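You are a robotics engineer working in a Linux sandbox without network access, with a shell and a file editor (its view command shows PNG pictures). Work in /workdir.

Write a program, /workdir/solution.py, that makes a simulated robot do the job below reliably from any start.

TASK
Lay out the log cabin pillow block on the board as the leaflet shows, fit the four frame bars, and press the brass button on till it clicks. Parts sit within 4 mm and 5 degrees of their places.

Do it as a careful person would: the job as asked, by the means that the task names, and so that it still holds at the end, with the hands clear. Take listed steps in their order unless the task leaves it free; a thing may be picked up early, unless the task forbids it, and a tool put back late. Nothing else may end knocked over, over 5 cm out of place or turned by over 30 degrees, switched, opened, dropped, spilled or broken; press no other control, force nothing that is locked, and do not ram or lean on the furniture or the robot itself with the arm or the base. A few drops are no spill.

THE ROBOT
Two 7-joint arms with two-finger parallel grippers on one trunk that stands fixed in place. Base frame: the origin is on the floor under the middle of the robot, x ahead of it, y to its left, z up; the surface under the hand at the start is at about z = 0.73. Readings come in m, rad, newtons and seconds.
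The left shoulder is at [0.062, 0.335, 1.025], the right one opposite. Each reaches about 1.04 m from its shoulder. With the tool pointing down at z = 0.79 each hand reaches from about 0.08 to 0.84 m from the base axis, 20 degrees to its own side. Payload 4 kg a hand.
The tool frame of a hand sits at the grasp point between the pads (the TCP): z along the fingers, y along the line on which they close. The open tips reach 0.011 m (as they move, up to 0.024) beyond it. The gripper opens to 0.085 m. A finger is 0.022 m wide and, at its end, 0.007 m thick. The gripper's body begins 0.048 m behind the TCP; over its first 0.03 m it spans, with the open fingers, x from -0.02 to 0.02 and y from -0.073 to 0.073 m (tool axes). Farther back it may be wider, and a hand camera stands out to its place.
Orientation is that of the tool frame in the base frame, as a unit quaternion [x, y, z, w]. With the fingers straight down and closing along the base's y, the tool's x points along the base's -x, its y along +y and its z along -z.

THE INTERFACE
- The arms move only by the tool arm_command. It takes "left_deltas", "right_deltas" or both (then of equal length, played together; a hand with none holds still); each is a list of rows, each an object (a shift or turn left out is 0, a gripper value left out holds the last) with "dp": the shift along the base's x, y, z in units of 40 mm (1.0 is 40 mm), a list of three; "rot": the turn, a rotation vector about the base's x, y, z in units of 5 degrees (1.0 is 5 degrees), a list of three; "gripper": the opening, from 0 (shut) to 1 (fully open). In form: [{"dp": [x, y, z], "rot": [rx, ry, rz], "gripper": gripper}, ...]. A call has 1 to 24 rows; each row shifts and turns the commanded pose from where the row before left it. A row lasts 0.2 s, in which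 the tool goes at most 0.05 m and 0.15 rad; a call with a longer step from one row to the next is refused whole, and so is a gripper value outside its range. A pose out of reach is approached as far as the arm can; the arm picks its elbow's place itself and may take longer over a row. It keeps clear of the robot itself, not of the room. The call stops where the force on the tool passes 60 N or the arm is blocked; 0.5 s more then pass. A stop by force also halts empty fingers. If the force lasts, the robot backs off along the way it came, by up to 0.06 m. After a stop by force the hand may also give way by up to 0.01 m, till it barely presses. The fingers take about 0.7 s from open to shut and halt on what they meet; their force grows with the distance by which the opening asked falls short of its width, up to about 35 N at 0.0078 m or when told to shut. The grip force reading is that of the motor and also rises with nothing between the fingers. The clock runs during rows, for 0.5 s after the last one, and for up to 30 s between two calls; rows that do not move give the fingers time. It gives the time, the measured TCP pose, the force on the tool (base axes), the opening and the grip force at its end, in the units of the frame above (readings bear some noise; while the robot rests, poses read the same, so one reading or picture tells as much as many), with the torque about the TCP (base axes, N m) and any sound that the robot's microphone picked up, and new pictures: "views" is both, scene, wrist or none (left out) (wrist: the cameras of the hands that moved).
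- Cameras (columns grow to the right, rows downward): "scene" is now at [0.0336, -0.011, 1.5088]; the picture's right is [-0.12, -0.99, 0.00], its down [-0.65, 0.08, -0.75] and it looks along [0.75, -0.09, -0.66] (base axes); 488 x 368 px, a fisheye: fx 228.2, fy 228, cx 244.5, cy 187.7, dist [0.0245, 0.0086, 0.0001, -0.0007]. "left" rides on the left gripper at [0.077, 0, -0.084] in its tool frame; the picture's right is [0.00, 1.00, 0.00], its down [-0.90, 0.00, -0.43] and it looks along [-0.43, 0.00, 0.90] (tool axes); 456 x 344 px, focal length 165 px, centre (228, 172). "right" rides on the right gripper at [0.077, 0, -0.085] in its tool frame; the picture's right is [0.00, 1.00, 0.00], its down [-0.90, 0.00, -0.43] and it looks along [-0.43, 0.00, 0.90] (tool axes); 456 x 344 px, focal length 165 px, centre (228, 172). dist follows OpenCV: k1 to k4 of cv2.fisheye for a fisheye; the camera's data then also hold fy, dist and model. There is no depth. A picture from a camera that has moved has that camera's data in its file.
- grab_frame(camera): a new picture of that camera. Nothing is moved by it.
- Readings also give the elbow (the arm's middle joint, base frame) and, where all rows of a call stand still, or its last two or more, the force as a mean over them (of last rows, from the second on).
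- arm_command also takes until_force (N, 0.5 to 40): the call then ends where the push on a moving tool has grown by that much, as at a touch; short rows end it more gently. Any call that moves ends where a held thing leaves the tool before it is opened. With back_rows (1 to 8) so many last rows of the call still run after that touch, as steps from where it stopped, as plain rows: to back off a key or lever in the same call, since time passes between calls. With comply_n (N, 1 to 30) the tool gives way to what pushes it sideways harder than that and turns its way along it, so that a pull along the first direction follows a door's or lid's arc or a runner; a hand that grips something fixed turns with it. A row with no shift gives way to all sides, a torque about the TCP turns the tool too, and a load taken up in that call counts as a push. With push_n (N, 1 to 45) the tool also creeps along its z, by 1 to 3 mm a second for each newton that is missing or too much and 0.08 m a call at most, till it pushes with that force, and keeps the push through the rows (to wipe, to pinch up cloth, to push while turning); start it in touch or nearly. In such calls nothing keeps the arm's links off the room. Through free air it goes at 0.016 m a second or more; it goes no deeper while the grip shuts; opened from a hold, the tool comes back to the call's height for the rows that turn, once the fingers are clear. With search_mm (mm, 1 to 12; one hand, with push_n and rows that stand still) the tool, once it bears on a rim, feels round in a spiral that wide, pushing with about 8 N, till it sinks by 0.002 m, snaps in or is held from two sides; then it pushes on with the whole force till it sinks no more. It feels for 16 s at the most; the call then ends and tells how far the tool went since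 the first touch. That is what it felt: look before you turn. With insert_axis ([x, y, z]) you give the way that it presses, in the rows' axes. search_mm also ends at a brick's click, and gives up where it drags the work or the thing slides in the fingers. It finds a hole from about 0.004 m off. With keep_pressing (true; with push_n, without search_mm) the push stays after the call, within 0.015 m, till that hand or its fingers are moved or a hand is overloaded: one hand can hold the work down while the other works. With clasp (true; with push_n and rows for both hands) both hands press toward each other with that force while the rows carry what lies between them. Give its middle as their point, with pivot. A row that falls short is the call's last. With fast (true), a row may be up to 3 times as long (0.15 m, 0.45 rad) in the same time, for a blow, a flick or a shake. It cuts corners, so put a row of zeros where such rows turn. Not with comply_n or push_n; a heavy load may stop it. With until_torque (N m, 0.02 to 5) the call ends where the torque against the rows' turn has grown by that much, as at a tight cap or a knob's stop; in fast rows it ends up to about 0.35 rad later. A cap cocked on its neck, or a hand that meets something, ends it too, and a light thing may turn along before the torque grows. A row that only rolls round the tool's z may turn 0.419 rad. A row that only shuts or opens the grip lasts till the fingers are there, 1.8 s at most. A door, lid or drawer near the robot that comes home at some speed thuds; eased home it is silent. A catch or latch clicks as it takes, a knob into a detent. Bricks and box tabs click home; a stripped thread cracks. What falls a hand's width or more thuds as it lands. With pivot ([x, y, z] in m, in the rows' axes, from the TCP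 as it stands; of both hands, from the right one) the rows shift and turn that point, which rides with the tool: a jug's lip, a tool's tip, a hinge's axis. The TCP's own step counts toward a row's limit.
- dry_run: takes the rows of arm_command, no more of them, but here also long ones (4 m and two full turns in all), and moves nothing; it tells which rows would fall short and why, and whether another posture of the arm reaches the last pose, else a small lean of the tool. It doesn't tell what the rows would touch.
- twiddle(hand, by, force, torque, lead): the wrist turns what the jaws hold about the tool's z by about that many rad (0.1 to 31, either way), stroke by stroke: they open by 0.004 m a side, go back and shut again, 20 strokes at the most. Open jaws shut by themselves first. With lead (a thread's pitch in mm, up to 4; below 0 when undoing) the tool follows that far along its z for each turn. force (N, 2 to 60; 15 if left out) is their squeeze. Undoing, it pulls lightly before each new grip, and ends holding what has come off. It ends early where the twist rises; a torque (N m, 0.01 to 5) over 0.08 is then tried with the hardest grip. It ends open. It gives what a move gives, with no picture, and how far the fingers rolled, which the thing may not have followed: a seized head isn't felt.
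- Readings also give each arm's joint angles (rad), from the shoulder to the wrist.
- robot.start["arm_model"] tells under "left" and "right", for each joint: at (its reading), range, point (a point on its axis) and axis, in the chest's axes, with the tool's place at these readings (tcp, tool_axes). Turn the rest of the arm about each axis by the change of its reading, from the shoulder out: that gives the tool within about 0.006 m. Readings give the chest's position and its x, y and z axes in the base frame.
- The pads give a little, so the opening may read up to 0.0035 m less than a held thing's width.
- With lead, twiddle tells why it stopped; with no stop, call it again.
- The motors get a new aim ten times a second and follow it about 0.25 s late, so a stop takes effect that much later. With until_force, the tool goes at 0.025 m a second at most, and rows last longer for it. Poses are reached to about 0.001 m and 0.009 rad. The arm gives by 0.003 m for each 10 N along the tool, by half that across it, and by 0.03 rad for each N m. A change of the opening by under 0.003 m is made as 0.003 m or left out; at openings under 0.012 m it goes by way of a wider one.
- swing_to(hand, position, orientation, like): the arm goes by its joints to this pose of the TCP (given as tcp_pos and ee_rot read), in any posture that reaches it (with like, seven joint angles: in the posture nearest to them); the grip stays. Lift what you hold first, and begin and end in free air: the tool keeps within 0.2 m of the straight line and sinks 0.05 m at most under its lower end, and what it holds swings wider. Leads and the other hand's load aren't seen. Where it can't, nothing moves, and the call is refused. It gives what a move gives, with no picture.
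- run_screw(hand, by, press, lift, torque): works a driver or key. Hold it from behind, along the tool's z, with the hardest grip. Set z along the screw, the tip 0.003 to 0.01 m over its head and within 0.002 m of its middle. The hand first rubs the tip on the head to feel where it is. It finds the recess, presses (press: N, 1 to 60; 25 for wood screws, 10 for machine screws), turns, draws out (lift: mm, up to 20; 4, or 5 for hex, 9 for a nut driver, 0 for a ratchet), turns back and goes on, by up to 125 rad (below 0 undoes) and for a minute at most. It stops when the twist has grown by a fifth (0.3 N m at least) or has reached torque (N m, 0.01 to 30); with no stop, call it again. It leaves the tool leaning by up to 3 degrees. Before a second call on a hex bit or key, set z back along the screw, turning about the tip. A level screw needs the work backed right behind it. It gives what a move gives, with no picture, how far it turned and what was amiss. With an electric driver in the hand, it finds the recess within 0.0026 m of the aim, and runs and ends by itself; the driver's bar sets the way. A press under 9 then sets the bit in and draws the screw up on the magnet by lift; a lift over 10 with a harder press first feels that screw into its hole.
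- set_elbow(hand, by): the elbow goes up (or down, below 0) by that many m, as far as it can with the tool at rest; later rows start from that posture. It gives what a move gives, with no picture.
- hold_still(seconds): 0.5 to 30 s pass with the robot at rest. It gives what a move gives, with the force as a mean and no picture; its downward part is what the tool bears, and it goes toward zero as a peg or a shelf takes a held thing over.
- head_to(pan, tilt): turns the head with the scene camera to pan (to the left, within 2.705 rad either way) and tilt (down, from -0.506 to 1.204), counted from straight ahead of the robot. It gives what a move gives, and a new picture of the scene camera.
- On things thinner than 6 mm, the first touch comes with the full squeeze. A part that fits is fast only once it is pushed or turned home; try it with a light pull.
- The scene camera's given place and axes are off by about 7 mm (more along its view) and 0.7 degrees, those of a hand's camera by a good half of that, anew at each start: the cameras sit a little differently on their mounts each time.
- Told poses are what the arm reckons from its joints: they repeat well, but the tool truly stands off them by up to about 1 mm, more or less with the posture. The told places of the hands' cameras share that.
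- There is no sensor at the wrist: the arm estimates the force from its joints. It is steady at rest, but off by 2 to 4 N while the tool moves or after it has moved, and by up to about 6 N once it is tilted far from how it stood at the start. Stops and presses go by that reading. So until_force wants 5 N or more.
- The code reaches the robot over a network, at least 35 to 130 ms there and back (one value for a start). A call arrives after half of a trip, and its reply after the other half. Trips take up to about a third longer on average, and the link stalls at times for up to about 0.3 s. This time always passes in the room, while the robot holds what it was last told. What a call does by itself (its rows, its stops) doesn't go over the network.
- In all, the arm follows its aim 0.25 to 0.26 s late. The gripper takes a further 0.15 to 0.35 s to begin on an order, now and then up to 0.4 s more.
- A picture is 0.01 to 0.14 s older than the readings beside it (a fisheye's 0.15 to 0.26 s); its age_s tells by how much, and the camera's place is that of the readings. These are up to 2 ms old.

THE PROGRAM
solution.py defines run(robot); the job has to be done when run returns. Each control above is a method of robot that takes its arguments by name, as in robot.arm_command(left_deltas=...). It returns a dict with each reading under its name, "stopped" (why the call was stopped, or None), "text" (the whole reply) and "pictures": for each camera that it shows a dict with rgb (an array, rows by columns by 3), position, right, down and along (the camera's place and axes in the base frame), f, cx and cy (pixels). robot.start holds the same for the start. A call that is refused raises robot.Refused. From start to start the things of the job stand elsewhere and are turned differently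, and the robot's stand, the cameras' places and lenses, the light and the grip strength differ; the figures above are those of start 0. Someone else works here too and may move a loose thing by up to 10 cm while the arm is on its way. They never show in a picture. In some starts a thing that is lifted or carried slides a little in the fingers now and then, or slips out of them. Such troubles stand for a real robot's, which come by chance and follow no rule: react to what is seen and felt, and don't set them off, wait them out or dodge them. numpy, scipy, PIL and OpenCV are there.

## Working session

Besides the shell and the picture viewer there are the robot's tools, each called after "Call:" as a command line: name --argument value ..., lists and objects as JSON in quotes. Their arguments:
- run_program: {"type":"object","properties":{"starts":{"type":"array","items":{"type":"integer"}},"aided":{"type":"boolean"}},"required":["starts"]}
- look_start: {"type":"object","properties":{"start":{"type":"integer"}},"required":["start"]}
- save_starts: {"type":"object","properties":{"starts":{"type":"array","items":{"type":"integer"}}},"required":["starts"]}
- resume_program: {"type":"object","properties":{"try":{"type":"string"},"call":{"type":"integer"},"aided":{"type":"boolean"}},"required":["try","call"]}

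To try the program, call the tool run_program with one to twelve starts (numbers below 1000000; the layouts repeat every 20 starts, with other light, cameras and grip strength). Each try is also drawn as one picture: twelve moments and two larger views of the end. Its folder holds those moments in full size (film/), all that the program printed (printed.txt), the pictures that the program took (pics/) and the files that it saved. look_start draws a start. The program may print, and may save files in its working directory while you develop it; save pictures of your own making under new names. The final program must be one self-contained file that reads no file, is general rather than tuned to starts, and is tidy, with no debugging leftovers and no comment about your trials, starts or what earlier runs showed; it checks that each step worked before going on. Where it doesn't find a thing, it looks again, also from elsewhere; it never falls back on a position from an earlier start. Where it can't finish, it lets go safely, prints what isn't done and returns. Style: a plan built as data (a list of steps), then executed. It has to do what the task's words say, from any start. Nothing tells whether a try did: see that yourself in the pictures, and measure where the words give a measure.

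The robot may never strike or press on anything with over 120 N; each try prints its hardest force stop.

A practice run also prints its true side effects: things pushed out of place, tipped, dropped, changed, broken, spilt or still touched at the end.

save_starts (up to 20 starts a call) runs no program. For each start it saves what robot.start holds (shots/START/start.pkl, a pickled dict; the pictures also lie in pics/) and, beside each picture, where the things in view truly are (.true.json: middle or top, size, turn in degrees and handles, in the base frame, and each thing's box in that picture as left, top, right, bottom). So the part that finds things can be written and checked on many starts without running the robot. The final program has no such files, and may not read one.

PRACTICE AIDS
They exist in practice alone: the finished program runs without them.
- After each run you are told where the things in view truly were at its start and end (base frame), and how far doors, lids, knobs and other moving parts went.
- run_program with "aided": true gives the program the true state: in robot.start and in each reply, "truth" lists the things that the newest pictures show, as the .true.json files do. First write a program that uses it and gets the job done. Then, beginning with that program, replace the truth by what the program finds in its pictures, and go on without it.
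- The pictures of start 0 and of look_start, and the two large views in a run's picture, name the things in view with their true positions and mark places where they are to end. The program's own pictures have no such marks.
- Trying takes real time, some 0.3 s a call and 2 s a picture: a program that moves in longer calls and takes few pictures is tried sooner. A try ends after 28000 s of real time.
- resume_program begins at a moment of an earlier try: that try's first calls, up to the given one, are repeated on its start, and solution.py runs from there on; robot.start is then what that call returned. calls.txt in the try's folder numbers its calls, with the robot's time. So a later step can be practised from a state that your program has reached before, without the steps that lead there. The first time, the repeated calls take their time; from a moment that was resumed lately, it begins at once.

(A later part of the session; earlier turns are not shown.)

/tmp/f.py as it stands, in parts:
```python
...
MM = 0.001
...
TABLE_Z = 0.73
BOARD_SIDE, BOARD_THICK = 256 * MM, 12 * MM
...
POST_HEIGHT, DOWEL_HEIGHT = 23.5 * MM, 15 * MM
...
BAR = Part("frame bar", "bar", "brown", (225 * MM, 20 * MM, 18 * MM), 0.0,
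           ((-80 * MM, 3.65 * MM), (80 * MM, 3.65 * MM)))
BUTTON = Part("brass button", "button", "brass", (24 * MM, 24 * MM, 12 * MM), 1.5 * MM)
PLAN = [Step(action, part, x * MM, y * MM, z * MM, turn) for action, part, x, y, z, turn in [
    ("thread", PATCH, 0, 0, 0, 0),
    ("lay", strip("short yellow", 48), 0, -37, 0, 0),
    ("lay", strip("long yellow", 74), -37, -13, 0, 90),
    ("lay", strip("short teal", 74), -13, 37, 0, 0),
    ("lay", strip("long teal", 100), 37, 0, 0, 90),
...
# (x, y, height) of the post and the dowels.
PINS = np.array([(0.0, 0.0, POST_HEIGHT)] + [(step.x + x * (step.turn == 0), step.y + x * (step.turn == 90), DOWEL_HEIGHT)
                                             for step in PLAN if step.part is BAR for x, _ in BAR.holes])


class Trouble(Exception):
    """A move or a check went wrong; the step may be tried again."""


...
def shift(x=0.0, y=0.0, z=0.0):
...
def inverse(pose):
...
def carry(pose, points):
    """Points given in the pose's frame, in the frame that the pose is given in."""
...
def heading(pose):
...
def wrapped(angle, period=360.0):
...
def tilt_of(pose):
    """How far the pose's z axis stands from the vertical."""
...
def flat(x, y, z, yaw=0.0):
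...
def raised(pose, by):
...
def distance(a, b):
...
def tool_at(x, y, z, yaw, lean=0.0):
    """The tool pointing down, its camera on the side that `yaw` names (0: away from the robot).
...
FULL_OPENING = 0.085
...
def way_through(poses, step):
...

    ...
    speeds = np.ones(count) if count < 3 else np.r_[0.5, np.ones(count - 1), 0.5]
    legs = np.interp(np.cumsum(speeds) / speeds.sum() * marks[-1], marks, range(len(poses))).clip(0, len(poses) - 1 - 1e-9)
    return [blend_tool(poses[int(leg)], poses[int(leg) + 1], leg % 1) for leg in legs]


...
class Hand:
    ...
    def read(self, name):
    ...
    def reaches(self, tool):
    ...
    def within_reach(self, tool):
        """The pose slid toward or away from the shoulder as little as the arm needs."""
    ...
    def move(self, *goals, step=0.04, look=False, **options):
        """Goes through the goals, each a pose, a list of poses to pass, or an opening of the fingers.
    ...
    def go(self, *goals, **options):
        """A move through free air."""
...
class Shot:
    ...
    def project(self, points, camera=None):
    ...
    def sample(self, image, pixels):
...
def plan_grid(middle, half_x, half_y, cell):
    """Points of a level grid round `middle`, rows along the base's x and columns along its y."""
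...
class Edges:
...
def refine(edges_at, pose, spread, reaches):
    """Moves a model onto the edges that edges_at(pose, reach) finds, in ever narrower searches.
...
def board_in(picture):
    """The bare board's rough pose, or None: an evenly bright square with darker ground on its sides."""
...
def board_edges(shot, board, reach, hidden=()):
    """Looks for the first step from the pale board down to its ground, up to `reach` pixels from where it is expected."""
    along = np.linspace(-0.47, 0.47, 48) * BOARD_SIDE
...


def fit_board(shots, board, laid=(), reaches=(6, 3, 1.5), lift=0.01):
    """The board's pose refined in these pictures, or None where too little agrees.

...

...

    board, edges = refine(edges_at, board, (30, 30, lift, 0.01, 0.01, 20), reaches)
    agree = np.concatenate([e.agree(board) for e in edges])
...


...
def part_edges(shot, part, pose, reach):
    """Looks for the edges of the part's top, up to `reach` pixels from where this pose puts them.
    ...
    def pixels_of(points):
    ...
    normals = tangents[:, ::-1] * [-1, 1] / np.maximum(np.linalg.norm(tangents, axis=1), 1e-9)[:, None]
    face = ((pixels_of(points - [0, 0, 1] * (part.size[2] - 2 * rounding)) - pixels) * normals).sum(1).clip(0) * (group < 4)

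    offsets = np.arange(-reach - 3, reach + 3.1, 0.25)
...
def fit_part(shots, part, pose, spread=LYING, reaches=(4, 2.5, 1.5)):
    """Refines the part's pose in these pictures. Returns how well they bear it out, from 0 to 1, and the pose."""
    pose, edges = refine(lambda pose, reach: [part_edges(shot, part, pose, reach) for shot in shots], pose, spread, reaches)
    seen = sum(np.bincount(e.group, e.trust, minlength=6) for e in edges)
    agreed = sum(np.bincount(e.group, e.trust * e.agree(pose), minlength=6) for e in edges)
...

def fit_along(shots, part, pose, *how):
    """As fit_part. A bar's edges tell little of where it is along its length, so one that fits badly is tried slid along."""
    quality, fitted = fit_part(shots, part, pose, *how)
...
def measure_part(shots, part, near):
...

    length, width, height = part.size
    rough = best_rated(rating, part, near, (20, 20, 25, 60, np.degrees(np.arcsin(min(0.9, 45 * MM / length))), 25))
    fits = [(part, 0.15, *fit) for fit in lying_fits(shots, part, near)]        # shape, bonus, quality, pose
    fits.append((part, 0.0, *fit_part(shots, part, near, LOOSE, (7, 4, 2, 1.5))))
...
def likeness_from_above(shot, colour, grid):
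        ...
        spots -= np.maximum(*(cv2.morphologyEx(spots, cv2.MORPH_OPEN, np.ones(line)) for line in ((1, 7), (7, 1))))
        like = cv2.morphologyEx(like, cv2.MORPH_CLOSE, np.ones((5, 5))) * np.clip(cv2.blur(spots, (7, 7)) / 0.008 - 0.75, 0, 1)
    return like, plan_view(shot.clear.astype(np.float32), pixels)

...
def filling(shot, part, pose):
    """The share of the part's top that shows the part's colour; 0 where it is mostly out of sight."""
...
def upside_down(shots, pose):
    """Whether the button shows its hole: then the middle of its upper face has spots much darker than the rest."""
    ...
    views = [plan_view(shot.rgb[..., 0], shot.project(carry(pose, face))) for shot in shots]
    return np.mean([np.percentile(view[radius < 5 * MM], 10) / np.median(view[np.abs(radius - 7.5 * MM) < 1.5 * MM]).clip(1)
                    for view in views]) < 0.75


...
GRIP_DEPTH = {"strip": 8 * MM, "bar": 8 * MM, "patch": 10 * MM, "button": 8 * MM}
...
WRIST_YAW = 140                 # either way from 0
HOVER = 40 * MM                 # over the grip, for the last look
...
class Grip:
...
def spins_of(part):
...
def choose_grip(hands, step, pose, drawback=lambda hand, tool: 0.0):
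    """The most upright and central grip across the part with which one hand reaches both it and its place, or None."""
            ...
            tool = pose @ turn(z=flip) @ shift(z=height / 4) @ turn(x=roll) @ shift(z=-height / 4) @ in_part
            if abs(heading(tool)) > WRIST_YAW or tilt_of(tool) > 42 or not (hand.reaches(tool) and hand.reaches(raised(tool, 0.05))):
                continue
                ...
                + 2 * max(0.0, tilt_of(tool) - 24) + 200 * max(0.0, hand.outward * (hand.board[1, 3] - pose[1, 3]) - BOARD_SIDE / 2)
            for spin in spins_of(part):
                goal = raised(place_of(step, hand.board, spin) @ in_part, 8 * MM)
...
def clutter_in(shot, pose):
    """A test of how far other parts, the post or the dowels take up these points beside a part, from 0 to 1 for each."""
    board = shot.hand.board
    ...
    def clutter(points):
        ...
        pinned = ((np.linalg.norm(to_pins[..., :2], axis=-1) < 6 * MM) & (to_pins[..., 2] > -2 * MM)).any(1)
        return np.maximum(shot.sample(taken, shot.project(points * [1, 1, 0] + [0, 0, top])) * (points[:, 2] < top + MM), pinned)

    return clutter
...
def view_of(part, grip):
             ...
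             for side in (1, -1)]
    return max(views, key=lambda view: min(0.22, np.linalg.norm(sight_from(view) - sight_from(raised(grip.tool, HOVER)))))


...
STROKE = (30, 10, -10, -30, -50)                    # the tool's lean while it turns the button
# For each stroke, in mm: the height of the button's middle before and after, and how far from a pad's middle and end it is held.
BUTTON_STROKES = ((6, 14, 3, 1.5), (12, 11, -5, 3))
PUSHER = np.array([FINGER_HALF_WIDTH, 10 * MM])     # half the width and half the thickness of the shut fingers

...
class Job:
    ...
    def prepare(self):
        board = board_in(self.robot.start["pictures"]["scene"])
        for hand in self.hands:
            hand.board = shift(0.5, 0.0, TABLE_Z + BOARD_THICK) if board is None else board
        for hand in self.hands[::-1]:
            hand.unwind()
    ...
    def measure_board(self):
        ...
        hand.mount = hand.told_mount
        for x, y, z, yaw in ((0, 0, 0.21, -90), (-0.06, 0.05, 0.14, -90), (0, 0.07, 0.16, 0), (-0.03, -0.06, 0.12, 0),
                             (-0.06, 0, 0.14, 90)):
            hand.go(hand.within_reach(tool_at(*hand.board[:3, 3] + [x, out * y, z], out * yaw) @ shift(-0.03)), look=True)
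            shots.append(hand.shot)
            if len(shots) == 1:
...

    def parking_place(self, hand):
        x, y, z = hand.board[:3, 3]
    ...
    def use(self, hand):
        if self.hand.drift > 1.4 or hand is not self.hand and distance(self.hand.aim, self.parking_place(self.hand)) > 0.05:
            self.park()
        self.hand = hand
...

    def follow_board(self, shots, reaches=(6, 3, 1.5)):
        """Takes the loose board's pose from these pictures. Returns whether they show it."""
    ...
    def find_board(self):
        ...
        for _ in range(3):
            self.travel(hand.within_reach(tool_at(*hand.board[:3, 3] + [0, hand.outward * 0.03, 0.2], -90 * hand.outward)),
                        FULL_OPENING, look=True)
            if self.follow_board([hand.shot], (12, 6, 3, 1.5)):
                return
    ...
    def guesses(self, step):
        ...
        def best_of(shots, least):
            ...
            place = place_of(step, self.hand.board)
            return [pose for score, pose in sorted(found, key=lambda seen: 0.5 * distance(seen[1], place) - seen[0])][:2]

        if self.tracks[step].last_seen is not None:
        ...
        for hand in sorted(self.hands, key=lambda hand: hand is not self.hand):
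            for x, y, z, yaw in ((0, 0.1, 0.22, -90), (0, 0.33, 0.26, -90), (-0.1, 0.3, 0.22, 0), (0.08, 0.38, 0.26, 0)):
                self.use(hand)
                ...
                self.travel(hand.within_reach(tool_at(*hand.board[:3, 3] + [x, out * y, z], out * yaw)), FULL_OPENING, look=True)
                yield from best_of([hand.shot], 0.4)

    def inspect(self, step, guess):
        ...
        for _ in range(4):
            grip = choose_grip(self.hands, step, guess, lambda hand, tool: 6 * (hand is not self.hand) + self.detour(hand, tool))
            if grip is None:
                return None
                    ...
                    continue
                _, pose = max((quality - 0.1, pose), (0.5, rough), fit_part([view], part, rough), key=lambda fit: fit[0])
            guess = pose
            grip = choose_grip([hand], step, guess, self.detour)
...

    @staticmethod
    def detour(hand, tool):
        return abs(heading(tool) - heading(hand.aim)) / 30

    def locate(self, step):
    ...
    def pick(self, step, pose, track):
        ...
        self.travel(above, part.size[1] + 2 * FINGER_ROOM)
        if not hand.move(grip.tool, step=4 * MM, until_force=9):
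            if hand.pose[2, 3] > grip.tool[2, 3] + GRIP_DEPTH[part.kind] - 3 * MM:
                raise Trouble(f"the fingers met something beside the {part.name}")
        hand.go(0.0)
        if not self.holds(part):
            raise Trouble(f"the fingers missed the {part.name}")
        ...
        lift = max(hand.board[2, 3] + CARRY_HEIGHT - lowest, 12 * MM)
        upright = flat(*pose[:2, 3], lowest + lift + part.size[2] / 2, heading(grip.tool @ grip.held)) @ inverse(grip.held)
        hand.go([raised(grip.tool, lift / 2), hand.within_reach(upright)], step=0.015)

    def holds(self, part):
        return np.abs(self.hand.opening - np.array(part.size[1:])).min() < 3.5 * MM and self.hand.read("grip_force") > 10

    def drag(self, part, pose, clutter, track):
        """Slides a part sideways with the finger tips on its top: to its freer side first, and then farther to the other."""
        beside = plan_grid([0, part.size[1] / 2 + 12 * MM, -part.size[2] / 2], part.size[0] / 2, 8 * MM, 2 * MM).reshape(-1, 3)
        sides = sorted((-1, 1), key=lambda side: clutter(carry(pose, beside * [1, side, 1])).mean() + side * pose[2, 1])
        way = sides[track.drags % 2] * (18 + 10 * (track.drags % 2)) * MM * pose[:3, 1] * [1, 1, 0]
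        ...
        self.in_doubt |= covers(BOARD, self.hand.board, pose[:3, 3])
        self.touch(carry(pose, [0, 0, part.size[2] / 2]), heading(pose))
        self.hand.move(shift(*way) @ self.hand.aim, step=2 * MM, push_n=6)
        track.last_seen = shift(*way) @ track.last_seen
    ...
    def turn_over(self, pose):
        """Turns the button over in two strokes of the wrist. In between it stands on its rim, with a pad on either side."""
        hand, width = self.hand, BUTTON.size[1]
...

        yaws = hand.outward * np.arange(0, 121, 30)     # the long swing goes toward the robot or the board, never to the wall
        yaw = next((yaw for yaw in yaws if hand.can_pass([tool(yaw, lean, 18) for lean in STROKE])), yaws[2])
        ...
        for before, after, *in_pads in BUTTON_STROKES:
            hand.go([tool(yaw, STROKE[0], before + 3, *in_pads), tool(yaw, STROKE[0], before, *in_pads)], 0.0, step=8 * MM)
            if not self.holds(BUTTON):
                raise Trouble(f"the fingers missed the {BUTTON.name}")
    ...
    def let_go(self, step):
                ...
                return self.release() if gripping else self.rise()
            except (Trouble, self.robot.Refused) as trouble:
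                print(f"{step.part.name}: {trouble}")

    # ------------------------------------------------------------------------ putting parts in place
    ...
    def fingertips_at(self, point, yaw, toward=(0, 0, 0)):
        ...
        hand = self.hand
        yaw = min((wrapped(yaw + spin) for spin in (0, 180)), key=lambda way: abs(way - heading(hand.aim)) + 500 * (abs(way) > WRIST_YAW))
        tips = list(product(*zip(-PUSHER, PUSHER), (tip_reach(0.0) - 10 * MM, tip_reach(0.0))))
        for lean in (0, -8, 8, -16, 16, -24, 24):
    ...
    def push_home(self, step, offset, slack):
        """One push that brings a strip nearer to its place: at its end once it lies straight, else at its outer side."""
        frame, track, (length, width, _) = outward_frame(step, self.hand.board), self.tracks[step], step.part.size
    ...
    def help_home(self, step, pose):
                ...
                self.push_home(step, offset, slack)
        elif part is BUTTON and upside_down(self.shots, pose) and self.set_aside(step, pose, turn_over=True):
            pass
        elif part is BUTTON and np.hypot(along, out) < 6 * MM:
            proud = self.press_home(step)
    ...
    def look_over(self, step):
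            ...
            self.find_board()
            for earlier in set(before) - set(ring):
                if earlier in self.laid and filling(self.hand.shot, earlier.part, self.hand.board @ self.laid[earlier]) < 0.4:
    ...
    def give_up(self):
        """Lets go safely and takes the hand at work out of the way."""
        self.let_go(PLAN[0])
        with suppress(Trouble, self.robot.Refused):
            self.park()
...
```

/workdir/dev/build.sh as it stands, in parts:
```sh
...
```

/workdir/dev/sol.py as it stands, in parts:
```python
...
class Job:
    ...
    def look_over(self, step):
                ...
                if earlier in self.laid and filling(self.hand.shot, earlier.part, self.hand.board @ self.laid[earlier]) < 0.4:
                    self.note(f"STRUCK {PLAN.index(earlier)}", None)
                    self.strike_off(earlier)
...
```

```bash
cd /workdir/dev; cp -r ../src src_v3; cat > e.py <<'E'
from ed import Ed
Ed('10').cut('PINS = np.array(','\n\nclass Trouble','''PINS = np.array([(0.0, 0.0, POST_HEIGHT)]
                + [(step.x + x * (step.turn == 0), step.y + x * (step.turn == 90), DOWEL_HEIGHT)
                   for step in PLAN if step.part is BAR for x, _ in BAR.holes])
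''')
Ed('30').sub('''    legs = np.interp(np.cumsum(speeds) / speeds.sum() * marks[-1], marks, range(len(poses))).clip(0, len(poses) - 1 - 1e-9)
''','''    covered = np.cumsum(speeds) / speeds.sum() * marks[-1]
    legs = np.interp(covered, marks, range(len(poses))).clip(0, len(poses) - 1 - 1e-9)
''')
Ed('50').sub('''"""Looks for the first step from the pale board down to its ground, up to `reach` pixels from where it is expected."""''',
'''"""Looks for the first step from the pale board down to its ground, within `reach` pixels of this pose's edges."""''') \
.sub('reaches=(6, 3, 1.5), lift=0.01):','reaches=(6, 3, 1.5)):').sub('(30, 30, lift, 0.01','(30, 30, 0.01, 0.01')
Ed('60').sub('''    face = ((pixels_of(points - [0, 0, 1] * (part.size[2] - 2 * rounding)) - pixels) * normals).sum(1).clip(0) * (group < 4)
''','''    foot = pixels_of(points - [0, 0, 1] * (part.size[2] - 2 * rounding))
    face = ((foot - pixels) * normals).sum(1).clip(0) * (group < 4)
''').sub('''    pose, edges = refine(lambda pose, reach: [part_edges(shot, part, pose, reach) for shot in shots], pose, spread, reaches)
''','''    pose, edges = refine(lambda at, reach: [part_edges(shot, part, at, reach) for shot in shots], pose, spread, reaches)
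''').sub('''"""As fit_part. A bar's edges tell little of where it is along its length, so one that fits badly is tried slid along."""''',
'''"""As fit_part. A bar that fits badly is also tried slid along its length, which its long edges can't tell."""''') \
.sub('''        like = cv2.morphologyEx(like, cv2.MORPH_CLOSE, np.ones((5, 5))) * np.clip(cv2.blur(spots, (7, 7)) / 0.008 - 0.75, 0, 1)
''','''        flowered = np.clip(cv2.blur(spots, (7, 7)) / 0.008 - 0.75, 0, 1)
        like = cv2.morphologyEx(like, cv2.MORPH_CLOSE, np.ones((5, 5))) * flowered
''').sub('''    return np.mean([np.percentile(view[radius < 5 * MM], 10) / np.median(view[np.abs(radius - 7.5 * MM) < 1.5 * MM]).clip(1)
                    for view in views]) < 0.75
''','''    middle, ring = radius < 5 * MM, np.abs(radius - 7.5 * MM) < 1.5 * MM
    return np.mean([np.percentile(view[middle], 10) / np.median(view[ring]).clip(1) for view in views]) < 0.75
''')
Ed('70').cut('''            if abs(heading(tool)) > WRIST_YAW or''','''            for spin in spins_of(part):''','''            if abs(heading(tool)) > WRIST_YAW or tilt_of(tool) > 42 \\
                    or not (hand.reaches(tool) and hand.reaches(raised(tool, 0.05))):
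                continue
            beyond_board = max(0.0, hand.outward * (hand.board[1, 3] - pose[1, 3]) - BOARD_SIDE / 2)
            cost = effort + drawback(hand, tool) + abs(heading(tool) + 90 * hand.outward) / 60 + 60 * abs(tool[2, 1]) \\
                + 2 * max(0.0, tilt_of(tool) - 24) + 200 * beyond_board
''').sub('''"""A test of how far other parts, the post or the dowels take up these points beside a part, from 0 to 1 for each."""''',
'''"""A test of how far other parts, the post or the dowels take up points beside a part, from 0 to 1 for each."""''') \
.sub('''        return np.maximum(shot.sample(taken, shot.project(points * [1, 1, 0] + [0, 0, top])) * (points[:, 2] < top + MM), pinned)
''','''        coloured = shot.sample(taken, shot.project(points * [1, 1, 0] + [0, 0, top]))
        return np.maximum(coloured * (points[:, 2] < top + MM), pinned)
''').sub('''    return max(views, key=lambda view: min(0.22, np.linalg.norm(sight_from(view) - sight_from(raised(grip.tool, HOVER)))))
''','''    over_grip = sight_from(raised(grip.tool, HOVER))
    return max(views, key=lambda view: min(0.22, np.linalg.norm(sight_from(view) - over_grip)))
''')
j=Ed('80')
j.sub('''# For each stroke, in mm: the height of the button's middle before and after, and how far from a pad's middle and end it is held.
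''','''# For each stroke, in mm: how high the button's middle is before and after, and how far from a pad's middle and end.
''').sub('''PUSHER = np''','''# Places to look from, as Job.vantage takes them.
CALIBRATION_VIEWS = ((0, 0, 0.21, -90), (-0.06, 0.05, 0.14, -90), (0, 0.07, 0.16, 0), (-0.03, -0.06, 0.12, 0),
                     (-0.06, 0, 0.14, 90))
SEARCH_VIEWS = ((0, 0.1, 0.22, -90), (0, 0.33, 0.26, -90), (-0.1, 0.3, 0.22, 0), (0.08, 0.38, 0.26, 0))
PUSHER = np''').sub('''        board = board_in(self.robot.start["pictures"]["scene"])
        for hand in self.hands:
            hand.board = shift(0.5, 0.0, TABLE_Z + BOARD_THICK) if board is None else board
''','''        board = board_in(self.robot.start["pictures"]["scene"])
        for hand in self.hands:     # with no board in sight, the hands only part to clear the head's view
            hand.board = shift(0.5, 0.0, TABLE_Z + BOARD_THICK) if board is None else board
''').cut('''        for x, y, z, yaw in ((0, 0, 0.21, -90)''','''            shots.append(hand.shot)''','''        for view in CALIBRATION_VIEWS:
            hand.go(hand.within_reach(self.vantage(*view) @ shift(-0.03)), look=True)
''').sub('''    def parking_place(self, hand):''','''    def vantage(self, x, y, z, yaw):
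        """A tool pose this far from the board's middle, with y and yaw counted toward the hand's own side."""
        hand = self.hand
        return tool_at(*hand.board[:3, 3] + [x, hand.outward * y, z], hand.outward * yaw)

    def parking_place(self, hand):''').sub('''        if self.hand.drift > 1.4 or hand is not self.hand and distance(self.hand.aim, self.parking_place(self.hand)) > 0.05:
''','''        in_the_way = hand is not self.hand and distance(self.hand.aim, self.parking_place(self.hand)) > 0.05
        if in_the_way or self.hand.drift > 1.4:
''').cut('''            self.travel(hand.within_reach(tool_at(*hand.board[:3, 3] + [0, hand.outward * 0.03''','''            if self.follow_board([hand.shot], (12''','''            self.travel(hand.within_reach(self.vantage(0, 0.03, 0.2, -90)), FULL_OPENING, look=True)
''').sub('''            return [pose for score, pose in sorted(found, key=lambda seen: 0.5 * distance(seen[1], place) - seen[0])][:2]
''','''            found.sort(key=lambda seen: 0.5 * distance(seen[1], place) - seen[0])
            return [pose for _, pose in found[:2]]
''').cut('''            for x, y, z, yaw in ((0, 0.1, 0.22, -90)''','''                yield from best_of([hand.shot], 0.4)''','''            for view in SEARCH_VIEWS:
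                self.use(hand)
                self.travel(hand.within_reach(self.vantage(*view)), FULL_OPENING, look=True)
''').sub('''            grip = choose_grip(self.hands, step, guess, lambda hand, tool: 6 * (hand is not self.hand) + self.detour(hand, tool))
''','''            grip = choose_grip(self.hands, step, guess, self.detour)
''').sub('''    @staticmethod
    def detour(hand, tool):
        return abs(heading(tool) - heading(hand.aim)) / 30
''','''    def detour(self, hand, tool):
        """The cost of turning the wrist to this pose, and of changing hands."""
        return abs(heading(tool) - heading(hand.aim)) / 30 + 6 * (hand is not self.hand)
''').sub('''                _, pose = max((quality - 0.1, pose), (0.5, rough), fit_part([view], part, rough), key=lambda fit: fit[0])
''','''                fits = (quality - 0.1, pose), (0.5, rough), fit_part([view], part, rough)
                _, pose = max(fits, key=lambda fit: fit[0])
''').sub('''        upright = flat(*pose[:2, 3], lowest + lift + part.size[2] / 2, heading(grip.tool @ grip.held)) @ inverse(grip.held)
        hand.go([raised(grip.tool, lift / 2), hand.within_reach(upright)], step=0.015)
''','''        level = flat(*pose[:2, 3], lowest + lift + part.size[2] / 2, heading(grip.tool @ grip.held))
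        hand.go([raised(grip.tool, lift / 2), hand.within_reach(level @ inverse(grip.held))], step=0.015)
''').sub('''        return np.abs(self.hand.opening - np.array(part.size[1:])).min() < 3.5 * MM and self.hand.read("grip_force") > 10
''','''        misfit = np.abs(self.hand.opening - np.array(part.size[1:])).min()
        return misfit < 3.5 * MM and self.hand.read("grip_force") > 10
''').sub('''"""Slides a part sideways with the finger tips on its top: to its freer side first, and then farther to the other."""''',
'''"""Slides a part sideways with the finger tips on its top: first to its freer side, then to the other."""''') \
.sub('''        beside = plan_grid([0, part.size[1] / 2 + 12 * MM, -part.size[2] / 2], part.size[0] / 2, 8 * MM, 2 * MM).reshape(-1, 3)
''','''        length, width, height = part.size
        beside = plan_grid([0, width / 2 + 12 * MM, -height / 2], length / 2, 8 * MM, 2 * MM).reshape(-1, 3)
''').sub('''        self.touch(carry(pose, [0, 0, part.size[2] / 2]), heading(pose))
        self.hand.move(shift(*way)''','''        self.touch(carry(pose, [0, 0, height / 2]), heading(pose))
        self.hand.move(shift(*way)''') \
.sub('''"""Turns the button over in two strokes of the wrist. In between it stands on its rim, with a pad on either side."""''',
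'''"""Turns the button over in two strokes of the wrist. In between it stands on its rim, between the pads."""''') \
.sub('''# the long swing goes toward the robot or the board, never to the wall''','''# the long swing goes toward the robot or the board''') \
.sub('''            hand.go([tool(yaw, STROKE[0], before + 3, *in_pads), tool(yaw, STROKE[0], before, *in_pads)], 0.0, step=8 * MM)
''','''            hand.go([tool(yaw, STROKE[0], height, *in_pads) for height in (before + 3, before)], 0.0, step=8 * MM)
''').sub('''        yaw = min((wrapped(yaw + spin) for spin in (0, 180)), key=lambda way: abs(way - heading(hand.aim)) + 500 * (abs(way) > WRIST_YAW))
''','''        ways = wrapped(yaw), wrapped(yaw + 180)
        yaw = min(ways, key=lambda way: (abs(way) > WRIST_YAW, abs(way - heading(hand.aim))))
''').sub('''"""One push that brings a strip nearer to its place: at its end once it lies straight, else at its outer side."""''',
'''"""One push that brings a strip nearer to its place: at its end if it lies straight, else at its outer side."""''') \
.cut('''            for earlier in set(before) - set(ring):''','''                    self.note(f"STRUCK''','''            for earlier, place in list(self.laid.items()):
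                if earlier not in ring and filling(self.hand.shot, earlier.part, self.hand.board @ place) < 0.4:
''').sub('''        if not hand.move(grip.tool, step=4 * MM, until_force=9):
            self.note("blocked", inverse(grip.tool) @ hand.pose)
            if hand.pose[2, 3] > grip.tool[2, 3] + GRIP_DEPTH[part.kind] - 3 * MM:
                raise Trouble(f"the fingers met something beside the {part.name}")
''','''        hand.move(grip.tool, step=4 * MM, until_force=9)
        if hand.pose[2, 3] > grip.tool[2, 3] + GRIP_DEPTH[part.kind] - 3 * MM:
            self.note("blocked", inverse(grip.tool) @ hand.pose)
            raise Trouble(f"the fingers met something beside the {part.name}")
''').sub('''        elif part is BUTTON and upside_down(self.shots, pose) and self.set_aside(step, pose, turn_over=True):
            pass
''','''        elif part is BUTTON and upside_down(self.shots, pose) and self.set_aside(step, pose, turn_over=True):
            print(f"The {part.name} lay upside down and has been turned over.")
''').sub('''        except (Trouble, self.robot.Refused) as trouble:
            print(f"{step.part.name}: {trouble}")
            self.note''','''        except (Trouble, self.robot.Refused, ValueError, cv2.error) as trouble:
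            print(f"{step.part.name}: {trouble}")
            self.note''').sub('''        self.let_go(PLAN[0])
''','''        self.let_go((self.unfinished() or PLAN)[0])
''')
E
python3 e.py; cat ../src/[0-8]*.py > sol.py; python3 final.py /tmp/f.py; awk 'length>120{print length": "$0}' /tmp/f.py; grep -n "look_over" ../src/80_job.py; sed -n '/def look_over/,/def strike_off/p' ../src/80_job.py
```

```text
686:            return self.look_over(step)
693:    def look_over(self, step):
    def look_over(self, step):
        """Makes sure of all that was laid before this step.

        The four outermost strips hem in the rest, so they are pushed home until all stay. Any other
        part that isn't seen in its place is struck off, to be looked at closely.
        """
        self.in_doubt = False
        before = PLAN[:PLAN.index(step)]
        ring = [] if step.part is BUTTON else outermost_of(before) or before
        while not all([self.attend(earlier) for earlier in reversed(ring)]):
            pass
        if len(before) > len(ring):
            self.find_board()
            for earlier, place in list(self.laid.items()):
                if earlier not in ring and filling(self.hand.shot, earlier.part, self.hand.board @ place) < 0.4:
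                    self.note(f"STRUCK {PLAN.index(earlier)}", None)
                    self.strike_off(earlier)

    def strike_off(self, step):
```

```bash
cd /workdir; dev/build.sh src/[0-9]*.py dev/log.py; cat dev/sum.sh dev/score.py
```

```text
#!/bin/bash
for d in /workdir/runs/$1*; do echo "== $(basename $d) last: $(tail -1 $d/notes.txt | cut -c1-24) pushes $(( $(grep -c ' seat ' $d/notes.txt) - 19 )) lows $(grep -c ' low ' $d/notes.txt)"; grep -E "TROUBLE| moved |HEARD|DRIFT|SHORT|STRUCK|(view|loose|found|board) +None" $d/notes.txt | grep -v "HEARD snap STOP None" | grep -v "c[0-9] SHORT" | grep -v "DRIFT.*\[-\?[0-3]\.[0-9], -\?[0-3]\.[0-9], -\?[0-9]*\.[0-9]\] \[-\?0" | grep -v "DRIFT.*-\(1[0-9]\|[5-9]\)\.[0-9]\] " | sed -e 's/None (.*) #/#/; s/None (.*//' | cut -c1-${2:-130} | head -${3:-14}; done
# usage: paste the "truly, at the end" line into a file; prints worst offsets
import re,sys,numpy as np
from sol import PLAN,wrapped
for line in sys.stdin:
    T=[(n.strip(),np.array(eval(c)),float(y)) for n,c,y in re.findall(r'([a-z ]+) middle (\[[^\]]+\]), turned (-?[\d.]+)',line)]
    if not T: continue
    b=T[0];yaw=wrapped(b[2],90);c,s=np.cos(np.radians(yaw)),np.sin(np.radians(yaw));out=[]
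    for i,(n,p,y) in enumerate(T[1:]):
        d=(p-b[1])[:2]*1e3;d=np.array([c*d[0]+s*d[1],-s*d[0]+c*d[1]])
        st=PLAN[i] if i<13 else min(PLAN[13:17],key=lambda t:np.hypot(t.x*1e3-d[0],t.y*1e3-d[1]))
        out.append((np.hypot(st.x*1e3-d[0],st.y*1e3-d[1]),abs(wrapped(y-yaw-st.turn,90 if i==0 else 180)),p[2]))
    o=np.array(out);print('worst %.1f mm (part %d), %.0f deg, z %.3f-%.3f'%(o[:,0].max(),o[:,0].argmax(),o[:,1].max(),o[:,2].min(),o[:,2].max()))
```

Call:
run_program --starts '[300,301,302,303,304]'

```text
start 300: the program ran to its end; ended at 813 s after 332 calls; force stops 0; side effects: none; picture: runs/043_start300/film.png
truly, at the start (base frame, m): patchwork board middle [0.412, 0.049, 0.748], turned -90.0 degrees; middle patch middle [0.319, -0.172, 0.745], turned -3.0 degrees; short calico strip middle [0.416, 0.247, 0.745], turned -90.0 degrees; long calico strip middle [0.26, 0.438, 0.745], turned -90.0 degrees; short calico strip middle [0.27, -0.265, 0.745], turned -89.0 degrees; long calico strip middle [0.424, -0.166, 0.745], turned -89.0 degrees; short calico strip middle [0.312, 0.274, 0.745], turned -90.0 degrees; long calico strip middle [0.312, 0.413, 0.745], turned -90.0 degrees; short calico strip middle [0.427, -0.305, 0.745], turned -89.0 degrees; long calico strip middle [0.323, -0.294, 0.745], turned -89.0 degrees; short calico strip middle [0.26, 0.3, 0.745], turned -90.0 degrees; long calico strip middle [0.416, 0.387, 0.745], turned -90.0 degrees; short calico strip middle [0.374, -0.273, 0.745], turned -89.0 degrees; long calico strip middle [0.364, 0.35, 0.745], turned -90.0 degrees; frame bar middle [0.468, 0.35, 0.746], turned -90.0 degrees; frame bar middle [0.478, -0.241, 0.746], turned -89.0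 degrees
truly, at the end (base frame, m): patchwork board middle [0.412, 0.049, 0.748], turned -90.0 degrees; middle patch middle [0.412, 0.05, 0.75], turned 0.0 degrees; short calico strip middle [0.412, 0.013, 0.75], turned -1.0 degrees; long calico strip middle [0.376, 0.037, 0.75], turned -91.0 degrees; short calico strip middle [0.4, 0.087, 0.75], turned 180.0 degrees; long calico strip middle [0.449, 0.049, 0.75], turned -90.0 degrees; short calico strip middle [0.411, -0.014, 0.75], turned 0.0 degrees; long calico strip middle [0.349, 0.037, 0.75], turned -91.0 degrees; short calico strip middle [0.399, 0.113, 0.75], turned 180.0 degrees; long calico strip middle [0.475, 0.049, 0.75], turned -90.0 degrees; short calico strip middle [0.411, -0.039, 0.75], turned 180.0 degrees; long calico strip middle [0.323, 0.038, 0.75], turned -90.0 degrees; short calico strip middle [0.399, 0.139, 0.75], turned 180.0 degrees; long calico strip middle [0.5, 0.049, 0.75], turned -90.0 degrees; frame bar middle [0.299, 0.04, 0.751], turned -90.0 degrees; frame bar middle [0.403, 0.162, 0.751], turned 179.0 degrees
['PRINT All done.'] troubles 0 moved 0

start 301: the program ran to its end; ended at 923 s after 395 calls; force stops 0; side effects: none; picture: runs/043_start301/film.png
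truly, at the start (base frame, m): patchwork board middle [0.522, 0.101, 0.748], turned -90.0 degrees; middle patch middle [0.37, -0.09, 0.745], turned -92.0 degrees; short calico strip middle [0.522, 0.297, 0.745], turned -89.0 degrees; long calico strip middle [0.364, 0.486, 0.745], turned -89.0 degrees; short calico strip middle [0.358, -0.204, 0.745], turned -92.0 degrees; long calico strip middle [0.517, -0.113, 0.745], turned -92.0 degrees; short calico strip middle [0.418, 0.322, 0.745], turned -89.0 degrees; long calico strip middle [0.416, 0.461, 0.745], turned -89.0 degrees; short calico strip middle [0.512, -0.252, 0.745], turned -92.0 degrees; long calico strip middle [0.409, -0.236, 0.745], turned -92.0 degrees; short calico strip middle [0.365, 0.348, 0.745], turned -89.0 degrees; long calico strip middle [0.52, 0.437, 0.745], turned -89.0 degrees; short calico strip middle [0.461, -0.217, 0.745], turned -92.0 degrees; long calico strip middle [0.469, 0.399, 0.745], turned -89.0 degrees; frame bar middle [0.573, 0.4, 0.746], turned -89.0 degrees; frame bar middle [0.566, -0.191, 0.746], turned -92.0 degrees
truly, at the end (base frame, m): patchwork board middle [0.523, 0.1, 0.748], turned -91.0 degrees; middle patch middle [0.523, 0.1, 0.75], turned -90.0 degrees; short calico strip middle [0.523, 0.063, 0.75], turned -1.0 degrees; long calico strip middle [0.486, 0.086, 0.75], turned -90.0 degrees; short calico strip middle [0.511, 0.137, 0.75], turned 179.0 degrees; long calico strip middle [0.56, 0.099, 0.75], turned -91.0 degrees; short calico strip middle [0.522, 0.036, 0.75], turned -1.0 degrees; long calico strip middle [0.46, 0.087, 0.75], turned -91.0 degrees; short calico strip middle [0.51, 0.162, 0.75], turned 179.0 degrees; long calico strip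 middle [0.585, 0.098, 0.75], turned -91.0 degrees; short calico strip middle [0.521, 0.01, 0.75], turned -1.0 degrees; long calico strip middle [0.434, 0.088, 0.75], turned -91.0 degrees; short calico strip middle [0.51, 0.189, 0.75], turned 179.0 degrees; long calico strip middle [0.611, 0.1, 0.75], turned -91.0 degrees; frame bar middle [0.636, 0.109, 0.751], turned -91.0 degrees; frame bar middle [0.41, 0.091, 0.751], turned -91.0 degrees
['PRINT All done.'] troubles 4 moved 0

start 302: the program ran to its end; ended at 836 s after 339 calls; force stops 0; side effects: none; picture: runs/043_start302/film.png
truly, at the start (base frame, m): patchwork board middle [0.546, 0.06, 0.748], turned -92.0 degrees; middle patch middle [0.419, -0.155, 0.745], turned -90.0 degrees; short calico strip middle [0.566, 0.247, 0.745], turned -90.0 degrees; long calico strip middle [0.41, 0.438, 0.745], turned -90.0 degrees; short calico strip middle [0.41, -0.27, 0.745], turned -90.0 degrees; long calico strip middle [0.566, -0.174, 0.745], turned -90.0 degrees; short calico strip middle [0.462, 0.274, 0.745], turned -90.0 degrees; long calico strip middle [0.462, 0.413, 0.745], turned -90.0 degrees; short calico strip middle [0.566, -0.313, 0.745], turned -90.0 degrees; long calico strip middle [0.462, -0.3, 0.745], turned -90.0 degrees; short calico strip middle [0.41, 0.3, 0.745], turned -90.0 degrees; long calico strip middle [0.566, 0.387, 0.745], turned -90.0 degrees; short calico strip middle [0.514, -0.28, 0.745], turned -90.0 degrees; long calico strip middle [0.514, 0.35, 0.745], turned -90.0 degrees; frame bar middle [0.618, 0.35, 0.746], turned -90.0 degrees; frame bar middle [0.739, -0.28, 0.739], turned -90.0 degrees
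truly, at the end (base frame, m): patchwork board middle [0.546, 0.06, 0.748], turned -92.0 degrees; middle patch middle [0.546, 0.059, 0.75], turned -92.0 degrees; short calico strip middle [0.544, 0.023, 0.75], turned -2.0 degrees; long calico strip middle [0.508, 0.048, 0.75], turned -92.0 degrees; short calico strip middle [0.534, 0.096, 0.75], turned 178.0 degrees; long calico strip middle [0.582, 0.058, 0.75], turned -92.0 degrees; short calico strip middle [0.544, -0.004, 0.75], turned -2.0 degrees; long calico strip middle [0.482, 0.049, 0.75], turned -92.0 degrees; short calico strip middle [0.535, 0.122, 0.75], turned 178.0 degrees; long calico strip middle [0.609, 0.056, 0.75], turned -92.0 degrees; short calico strip middle [0.542, -0.03, 0.75], turned -3.0 degrees; long calico strip middle [0.456, 0.05, 0.75], turned -92.0 degrees; short calico strip middle [0.536, 0.148, 0.75], turned 178.0 degrees; long calico strip middle [0.635, 0.055, 0.75], turned -92.0 degrees; frame bar middle [0.66, 0.065, 0.751], turned -93.0 degrees; frame bar middle [0.552, -0.053, 0.751], turned 178.0 degrees
['PRINT All done.'] troubles 0 moved 1

start 303: the program ran to its end; ended at 938 s after 397 calls; force stops 0; side effects: none; picture: runs/043_start303/film.png
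truly, at the start (base frame, m): patchwork board middle [0.424, 0.057, 0.748], turned -89.0 degrees; middle patch middle [0.352, -0.164, 0.745], turned -54.0 degrees; short calico strip middle [0.466, 0.247, 0.745], turned -90.0 degrees; long calico strip middle [0.31, 0.438, 0.745], turned -90.0 degrees; short calico strip middle [0.31, -0.27, 0.745], turned -90.0 degrees; long calico strip middle [0.466, -0.174, 0.745], turned -90.0 degrees; short calico strip middle [0.362, 0.274, 0.745], turned -90.0 degrees; long calico strip middle [0.362, 0.413, 0.745], turned -90.0 degrees; short calico strip middle [0.466, -0.313, 0.745], turned -90.0 degrees; long calico strip middle [0.362, -0.3, 0.745], turned -90.0 degrees; short calico strip middle [0.31, 0.3, 0.745], turned -90.0 degrees; long calico strip middle [0.466, 0.387, 0.745], turned -90.0 degrees; short calico strip middle [0.414, -0.28, 0.745], turned -90.0 degrees; long calico strip middle [0.414, 0.35, 0.745], turned -90.0 degrees; frame bar middle [0.518, 0.35, 0.746], turned -90.0 degrees; frame bar middle [0.518, -0.25, 0.746], turned -90.0 degrees
truly, at the end (base frame, m): patchwork board middle [0.424, 0.058, 0.748], turned -89.0 degrees; middle patch middle [0.425, 0.058, 0.75], turned -89.0 degrees; short calico strip middle [0.424, 0.021, 0.75], turned 1.0 degrees; long calico strip middle [0.387, 0.044, 0.75], turned -89.0 degrees; short calico strip middle [0.411, 0.094, 0.75], turned -179.0 degrees; long calico strip middle [0.461, 0.058, 0.75], turned -89.0 degrees; short calico strip middle [0.426, -0.005, 0.75], turned 1.0 degrees; long calico strip middle [0.362, 0.044, 0.75], turned -89.0 degrees; short calico strip middle [0.41, 0.12, 0.75], turned -179.0 degrees; long calico strip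 middle [0.487, 0.059, 0.75], turned -89.0 degrees; short calico strip middle [0.426, -0.031, 0.75], turned 1.0 degrees; long calico strip middle [0.336, 0.043, 0.75], turned -89.0 degrees; short calico strip middle [0.41, 0.147, 0.75], turned -179.0 degrees; long calico strip middle [0.514, 0.06, 0.75], turned -89.0 degrees; frame bar middle [0.537, 0.07, 0.751], turned -89.0 degrees; frame bar middle [0.437, -0.056, 0.751], turned -179.0 degrees
['PRINT All done.'] troubles 3 moved 1

start 304: the program ran to its end; ended at 936 s after 367 calls; force stops 0; side effects: none; picture: runs/043_start304/film.png
truly, at the start (base frame, m): patchwork board middle [0.46, 0.05, 0.748], turned -90.0 degrees; middle patch middle [0.322, -0.153, 0.745], turned -87.0 degrees; short calico strip middle [0.472, 0.243, 0.745], turned -87.0 degrees; long calico strip middle [0.307, 0.426, 0.745], turned -87.0 degrees; short calico strip middle [0.318, -0.268, 0.745], turned -87.0 degrees; long calico strip middle [0.47, -0.165, 0.745], turned -87.0 degrees; short calico strip middle [0.367, 0.265, 0.745], turned -87.0 degrees; long calico strip middle [0.36, 0.403, 0.745], turned -87.0 degrees; short calico strip middle [0.476, -0.304, 0.745], turned -87.0 degrees; long calico strip middle [0.371, -0.295, 0.745], turned -87.0 degrees; short calico strip middle [0.314, 0.288, 0.745], turned -87.0 degrees; long calico strip middle [0.466, 0.382, 0.745], turned -87.0 degrees; short calico strip middle [0.422, -0.273, 0.745], turned -87.0 degrees; long calico strip middle [0.415, 0.343, 0.745], turned -87.0 degrees; frame bar middle [0.519, 0.348, 0.746], turned -87.0 degrees; frame bar middle [0.525, -0.238, 0.746], turned -87.0 degrees
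truly, at the end (base frame, m): patchwork board middle [0.489, 0.043, 0.748], turned -90.0 degrees; middle patch middle [0.49, 0.043, 0.75], turned -90.0 degrees; short calico strip middle [0.49, 0.006, 0.75], turned 0.0 degrees; long calico strip middle [0.453, 0.03, 0.75], turned -90.0 degrees; short calico strip middle [0.477, 0.079, 0.75], turned 180.0 degrees; long calico strip middle [0.527, 0.042, 0.75], turned -90.0 degrees; short calico strip middle [0.49, -0.02, 0.75], turned -1.0 degrees; long calico strip middle [0.427, 0.03, 0.75], turned -90.0 degrees; short calico strip middle [0.477, 0.105, 0.75], turned 180.0 degrees; long calico strip middle [0.552, 0.042, 0.75], turned -90.0 degrees; short calico strip middle [0.489, -0.046, 0.75], turned 0.0 degrees; long calico strip middle [0.401, 0.029, 0.75], turned -90.0 degrees; short calico strip middle [0.477, 0.131, 0.75], turned 180.0 degrees; long calico strip middle [0.578, 0.043, 0.75], turned -90.0 degrees; frame bar middle [0.48, 0.155, 0.751], turned 0.0 degrees; frame bar middle [0.499, -0.07, 0.751], turned 180.0 degrees
['PRINT All done.'] troubles 1 moved 1
```

```bash
cd /workdir; dev/sum.sh 043 150 16
```

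```text
== 043_start300 last: PRINT All done. pushes 3 lows 18
== 043_start301 last: PRINT All done. pushes 4 lows 19
   c135 HEARD None STOP stopped in row 4 (right hand): the held thing left the tool; the commanded pose is now the measured one
 7 r t332 c135 TROUBLE the right arm stopped: stopped in row 4 (right hand): the held thing left the tool; the commanded pose is now the measured one 
   c267 HEARD None STOP stopped in row 5 (left hand): the held thing left the tool; the commanded pose is now the measured one
13 l t651 c267 TROUBLE the left arm stopped: stopped in row 5 (left hand): the held thing left the tool; the commanded pose is now the measured one No
13 l t654 c269 view   #86
13 l t663 c273 TROUBLE the fingers met something beside the frame bar 
16 l t794 c332 TROUBLE the frame bar stands on its side 
16 l t803 c339 view   #105
== 043_start302 last: PRINT All done. pushes 3 lows 18
14 r t650 c259 loose  None 39/-19/-10 55/-29/-10 37/-56/-23 53/-27/-10 *36/-14/18 S3/-18/-10 S32/-29/-4 S43/-49/-16 S53/-23/-5 0/-9/19 #86
14 r t655 c260 view   #87
14 r t655 c260 moved  [740.2, -280.1, 745.9] yaw 90.0 pitch 0.0 ((0.23), 0.0) #87
14 r t656 c261 view   #88
== 043_start303 last: PRINT All done. pushes 8 lows 22
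10 l t439 c177 view   #54
10 l t439 c177 moved  [449.3, 332.3, 744.9] yaw 90.0 pitch 0.0 ((0.37), 0.0) #54
10 l t441 c178 view   #55
10 l t447 c181 TROUBLE the fingers met something beside the long white strip 
10 l t457 c186 TROUBLE the fingers met something beside the long white strip 
10 l t472 c193 TROUBLE the long white strip lay where the fingers couldn't take it 
 9 l t694 c278 STRUCK 6 #96
== 043_start304 last: PRINT All done. pushes 7 lows 18
 0 r t94 c32 board  #4
 0 r t110 c39 board  #5
 0 r t118 c42 TROUBLE the board has been moved #6
```

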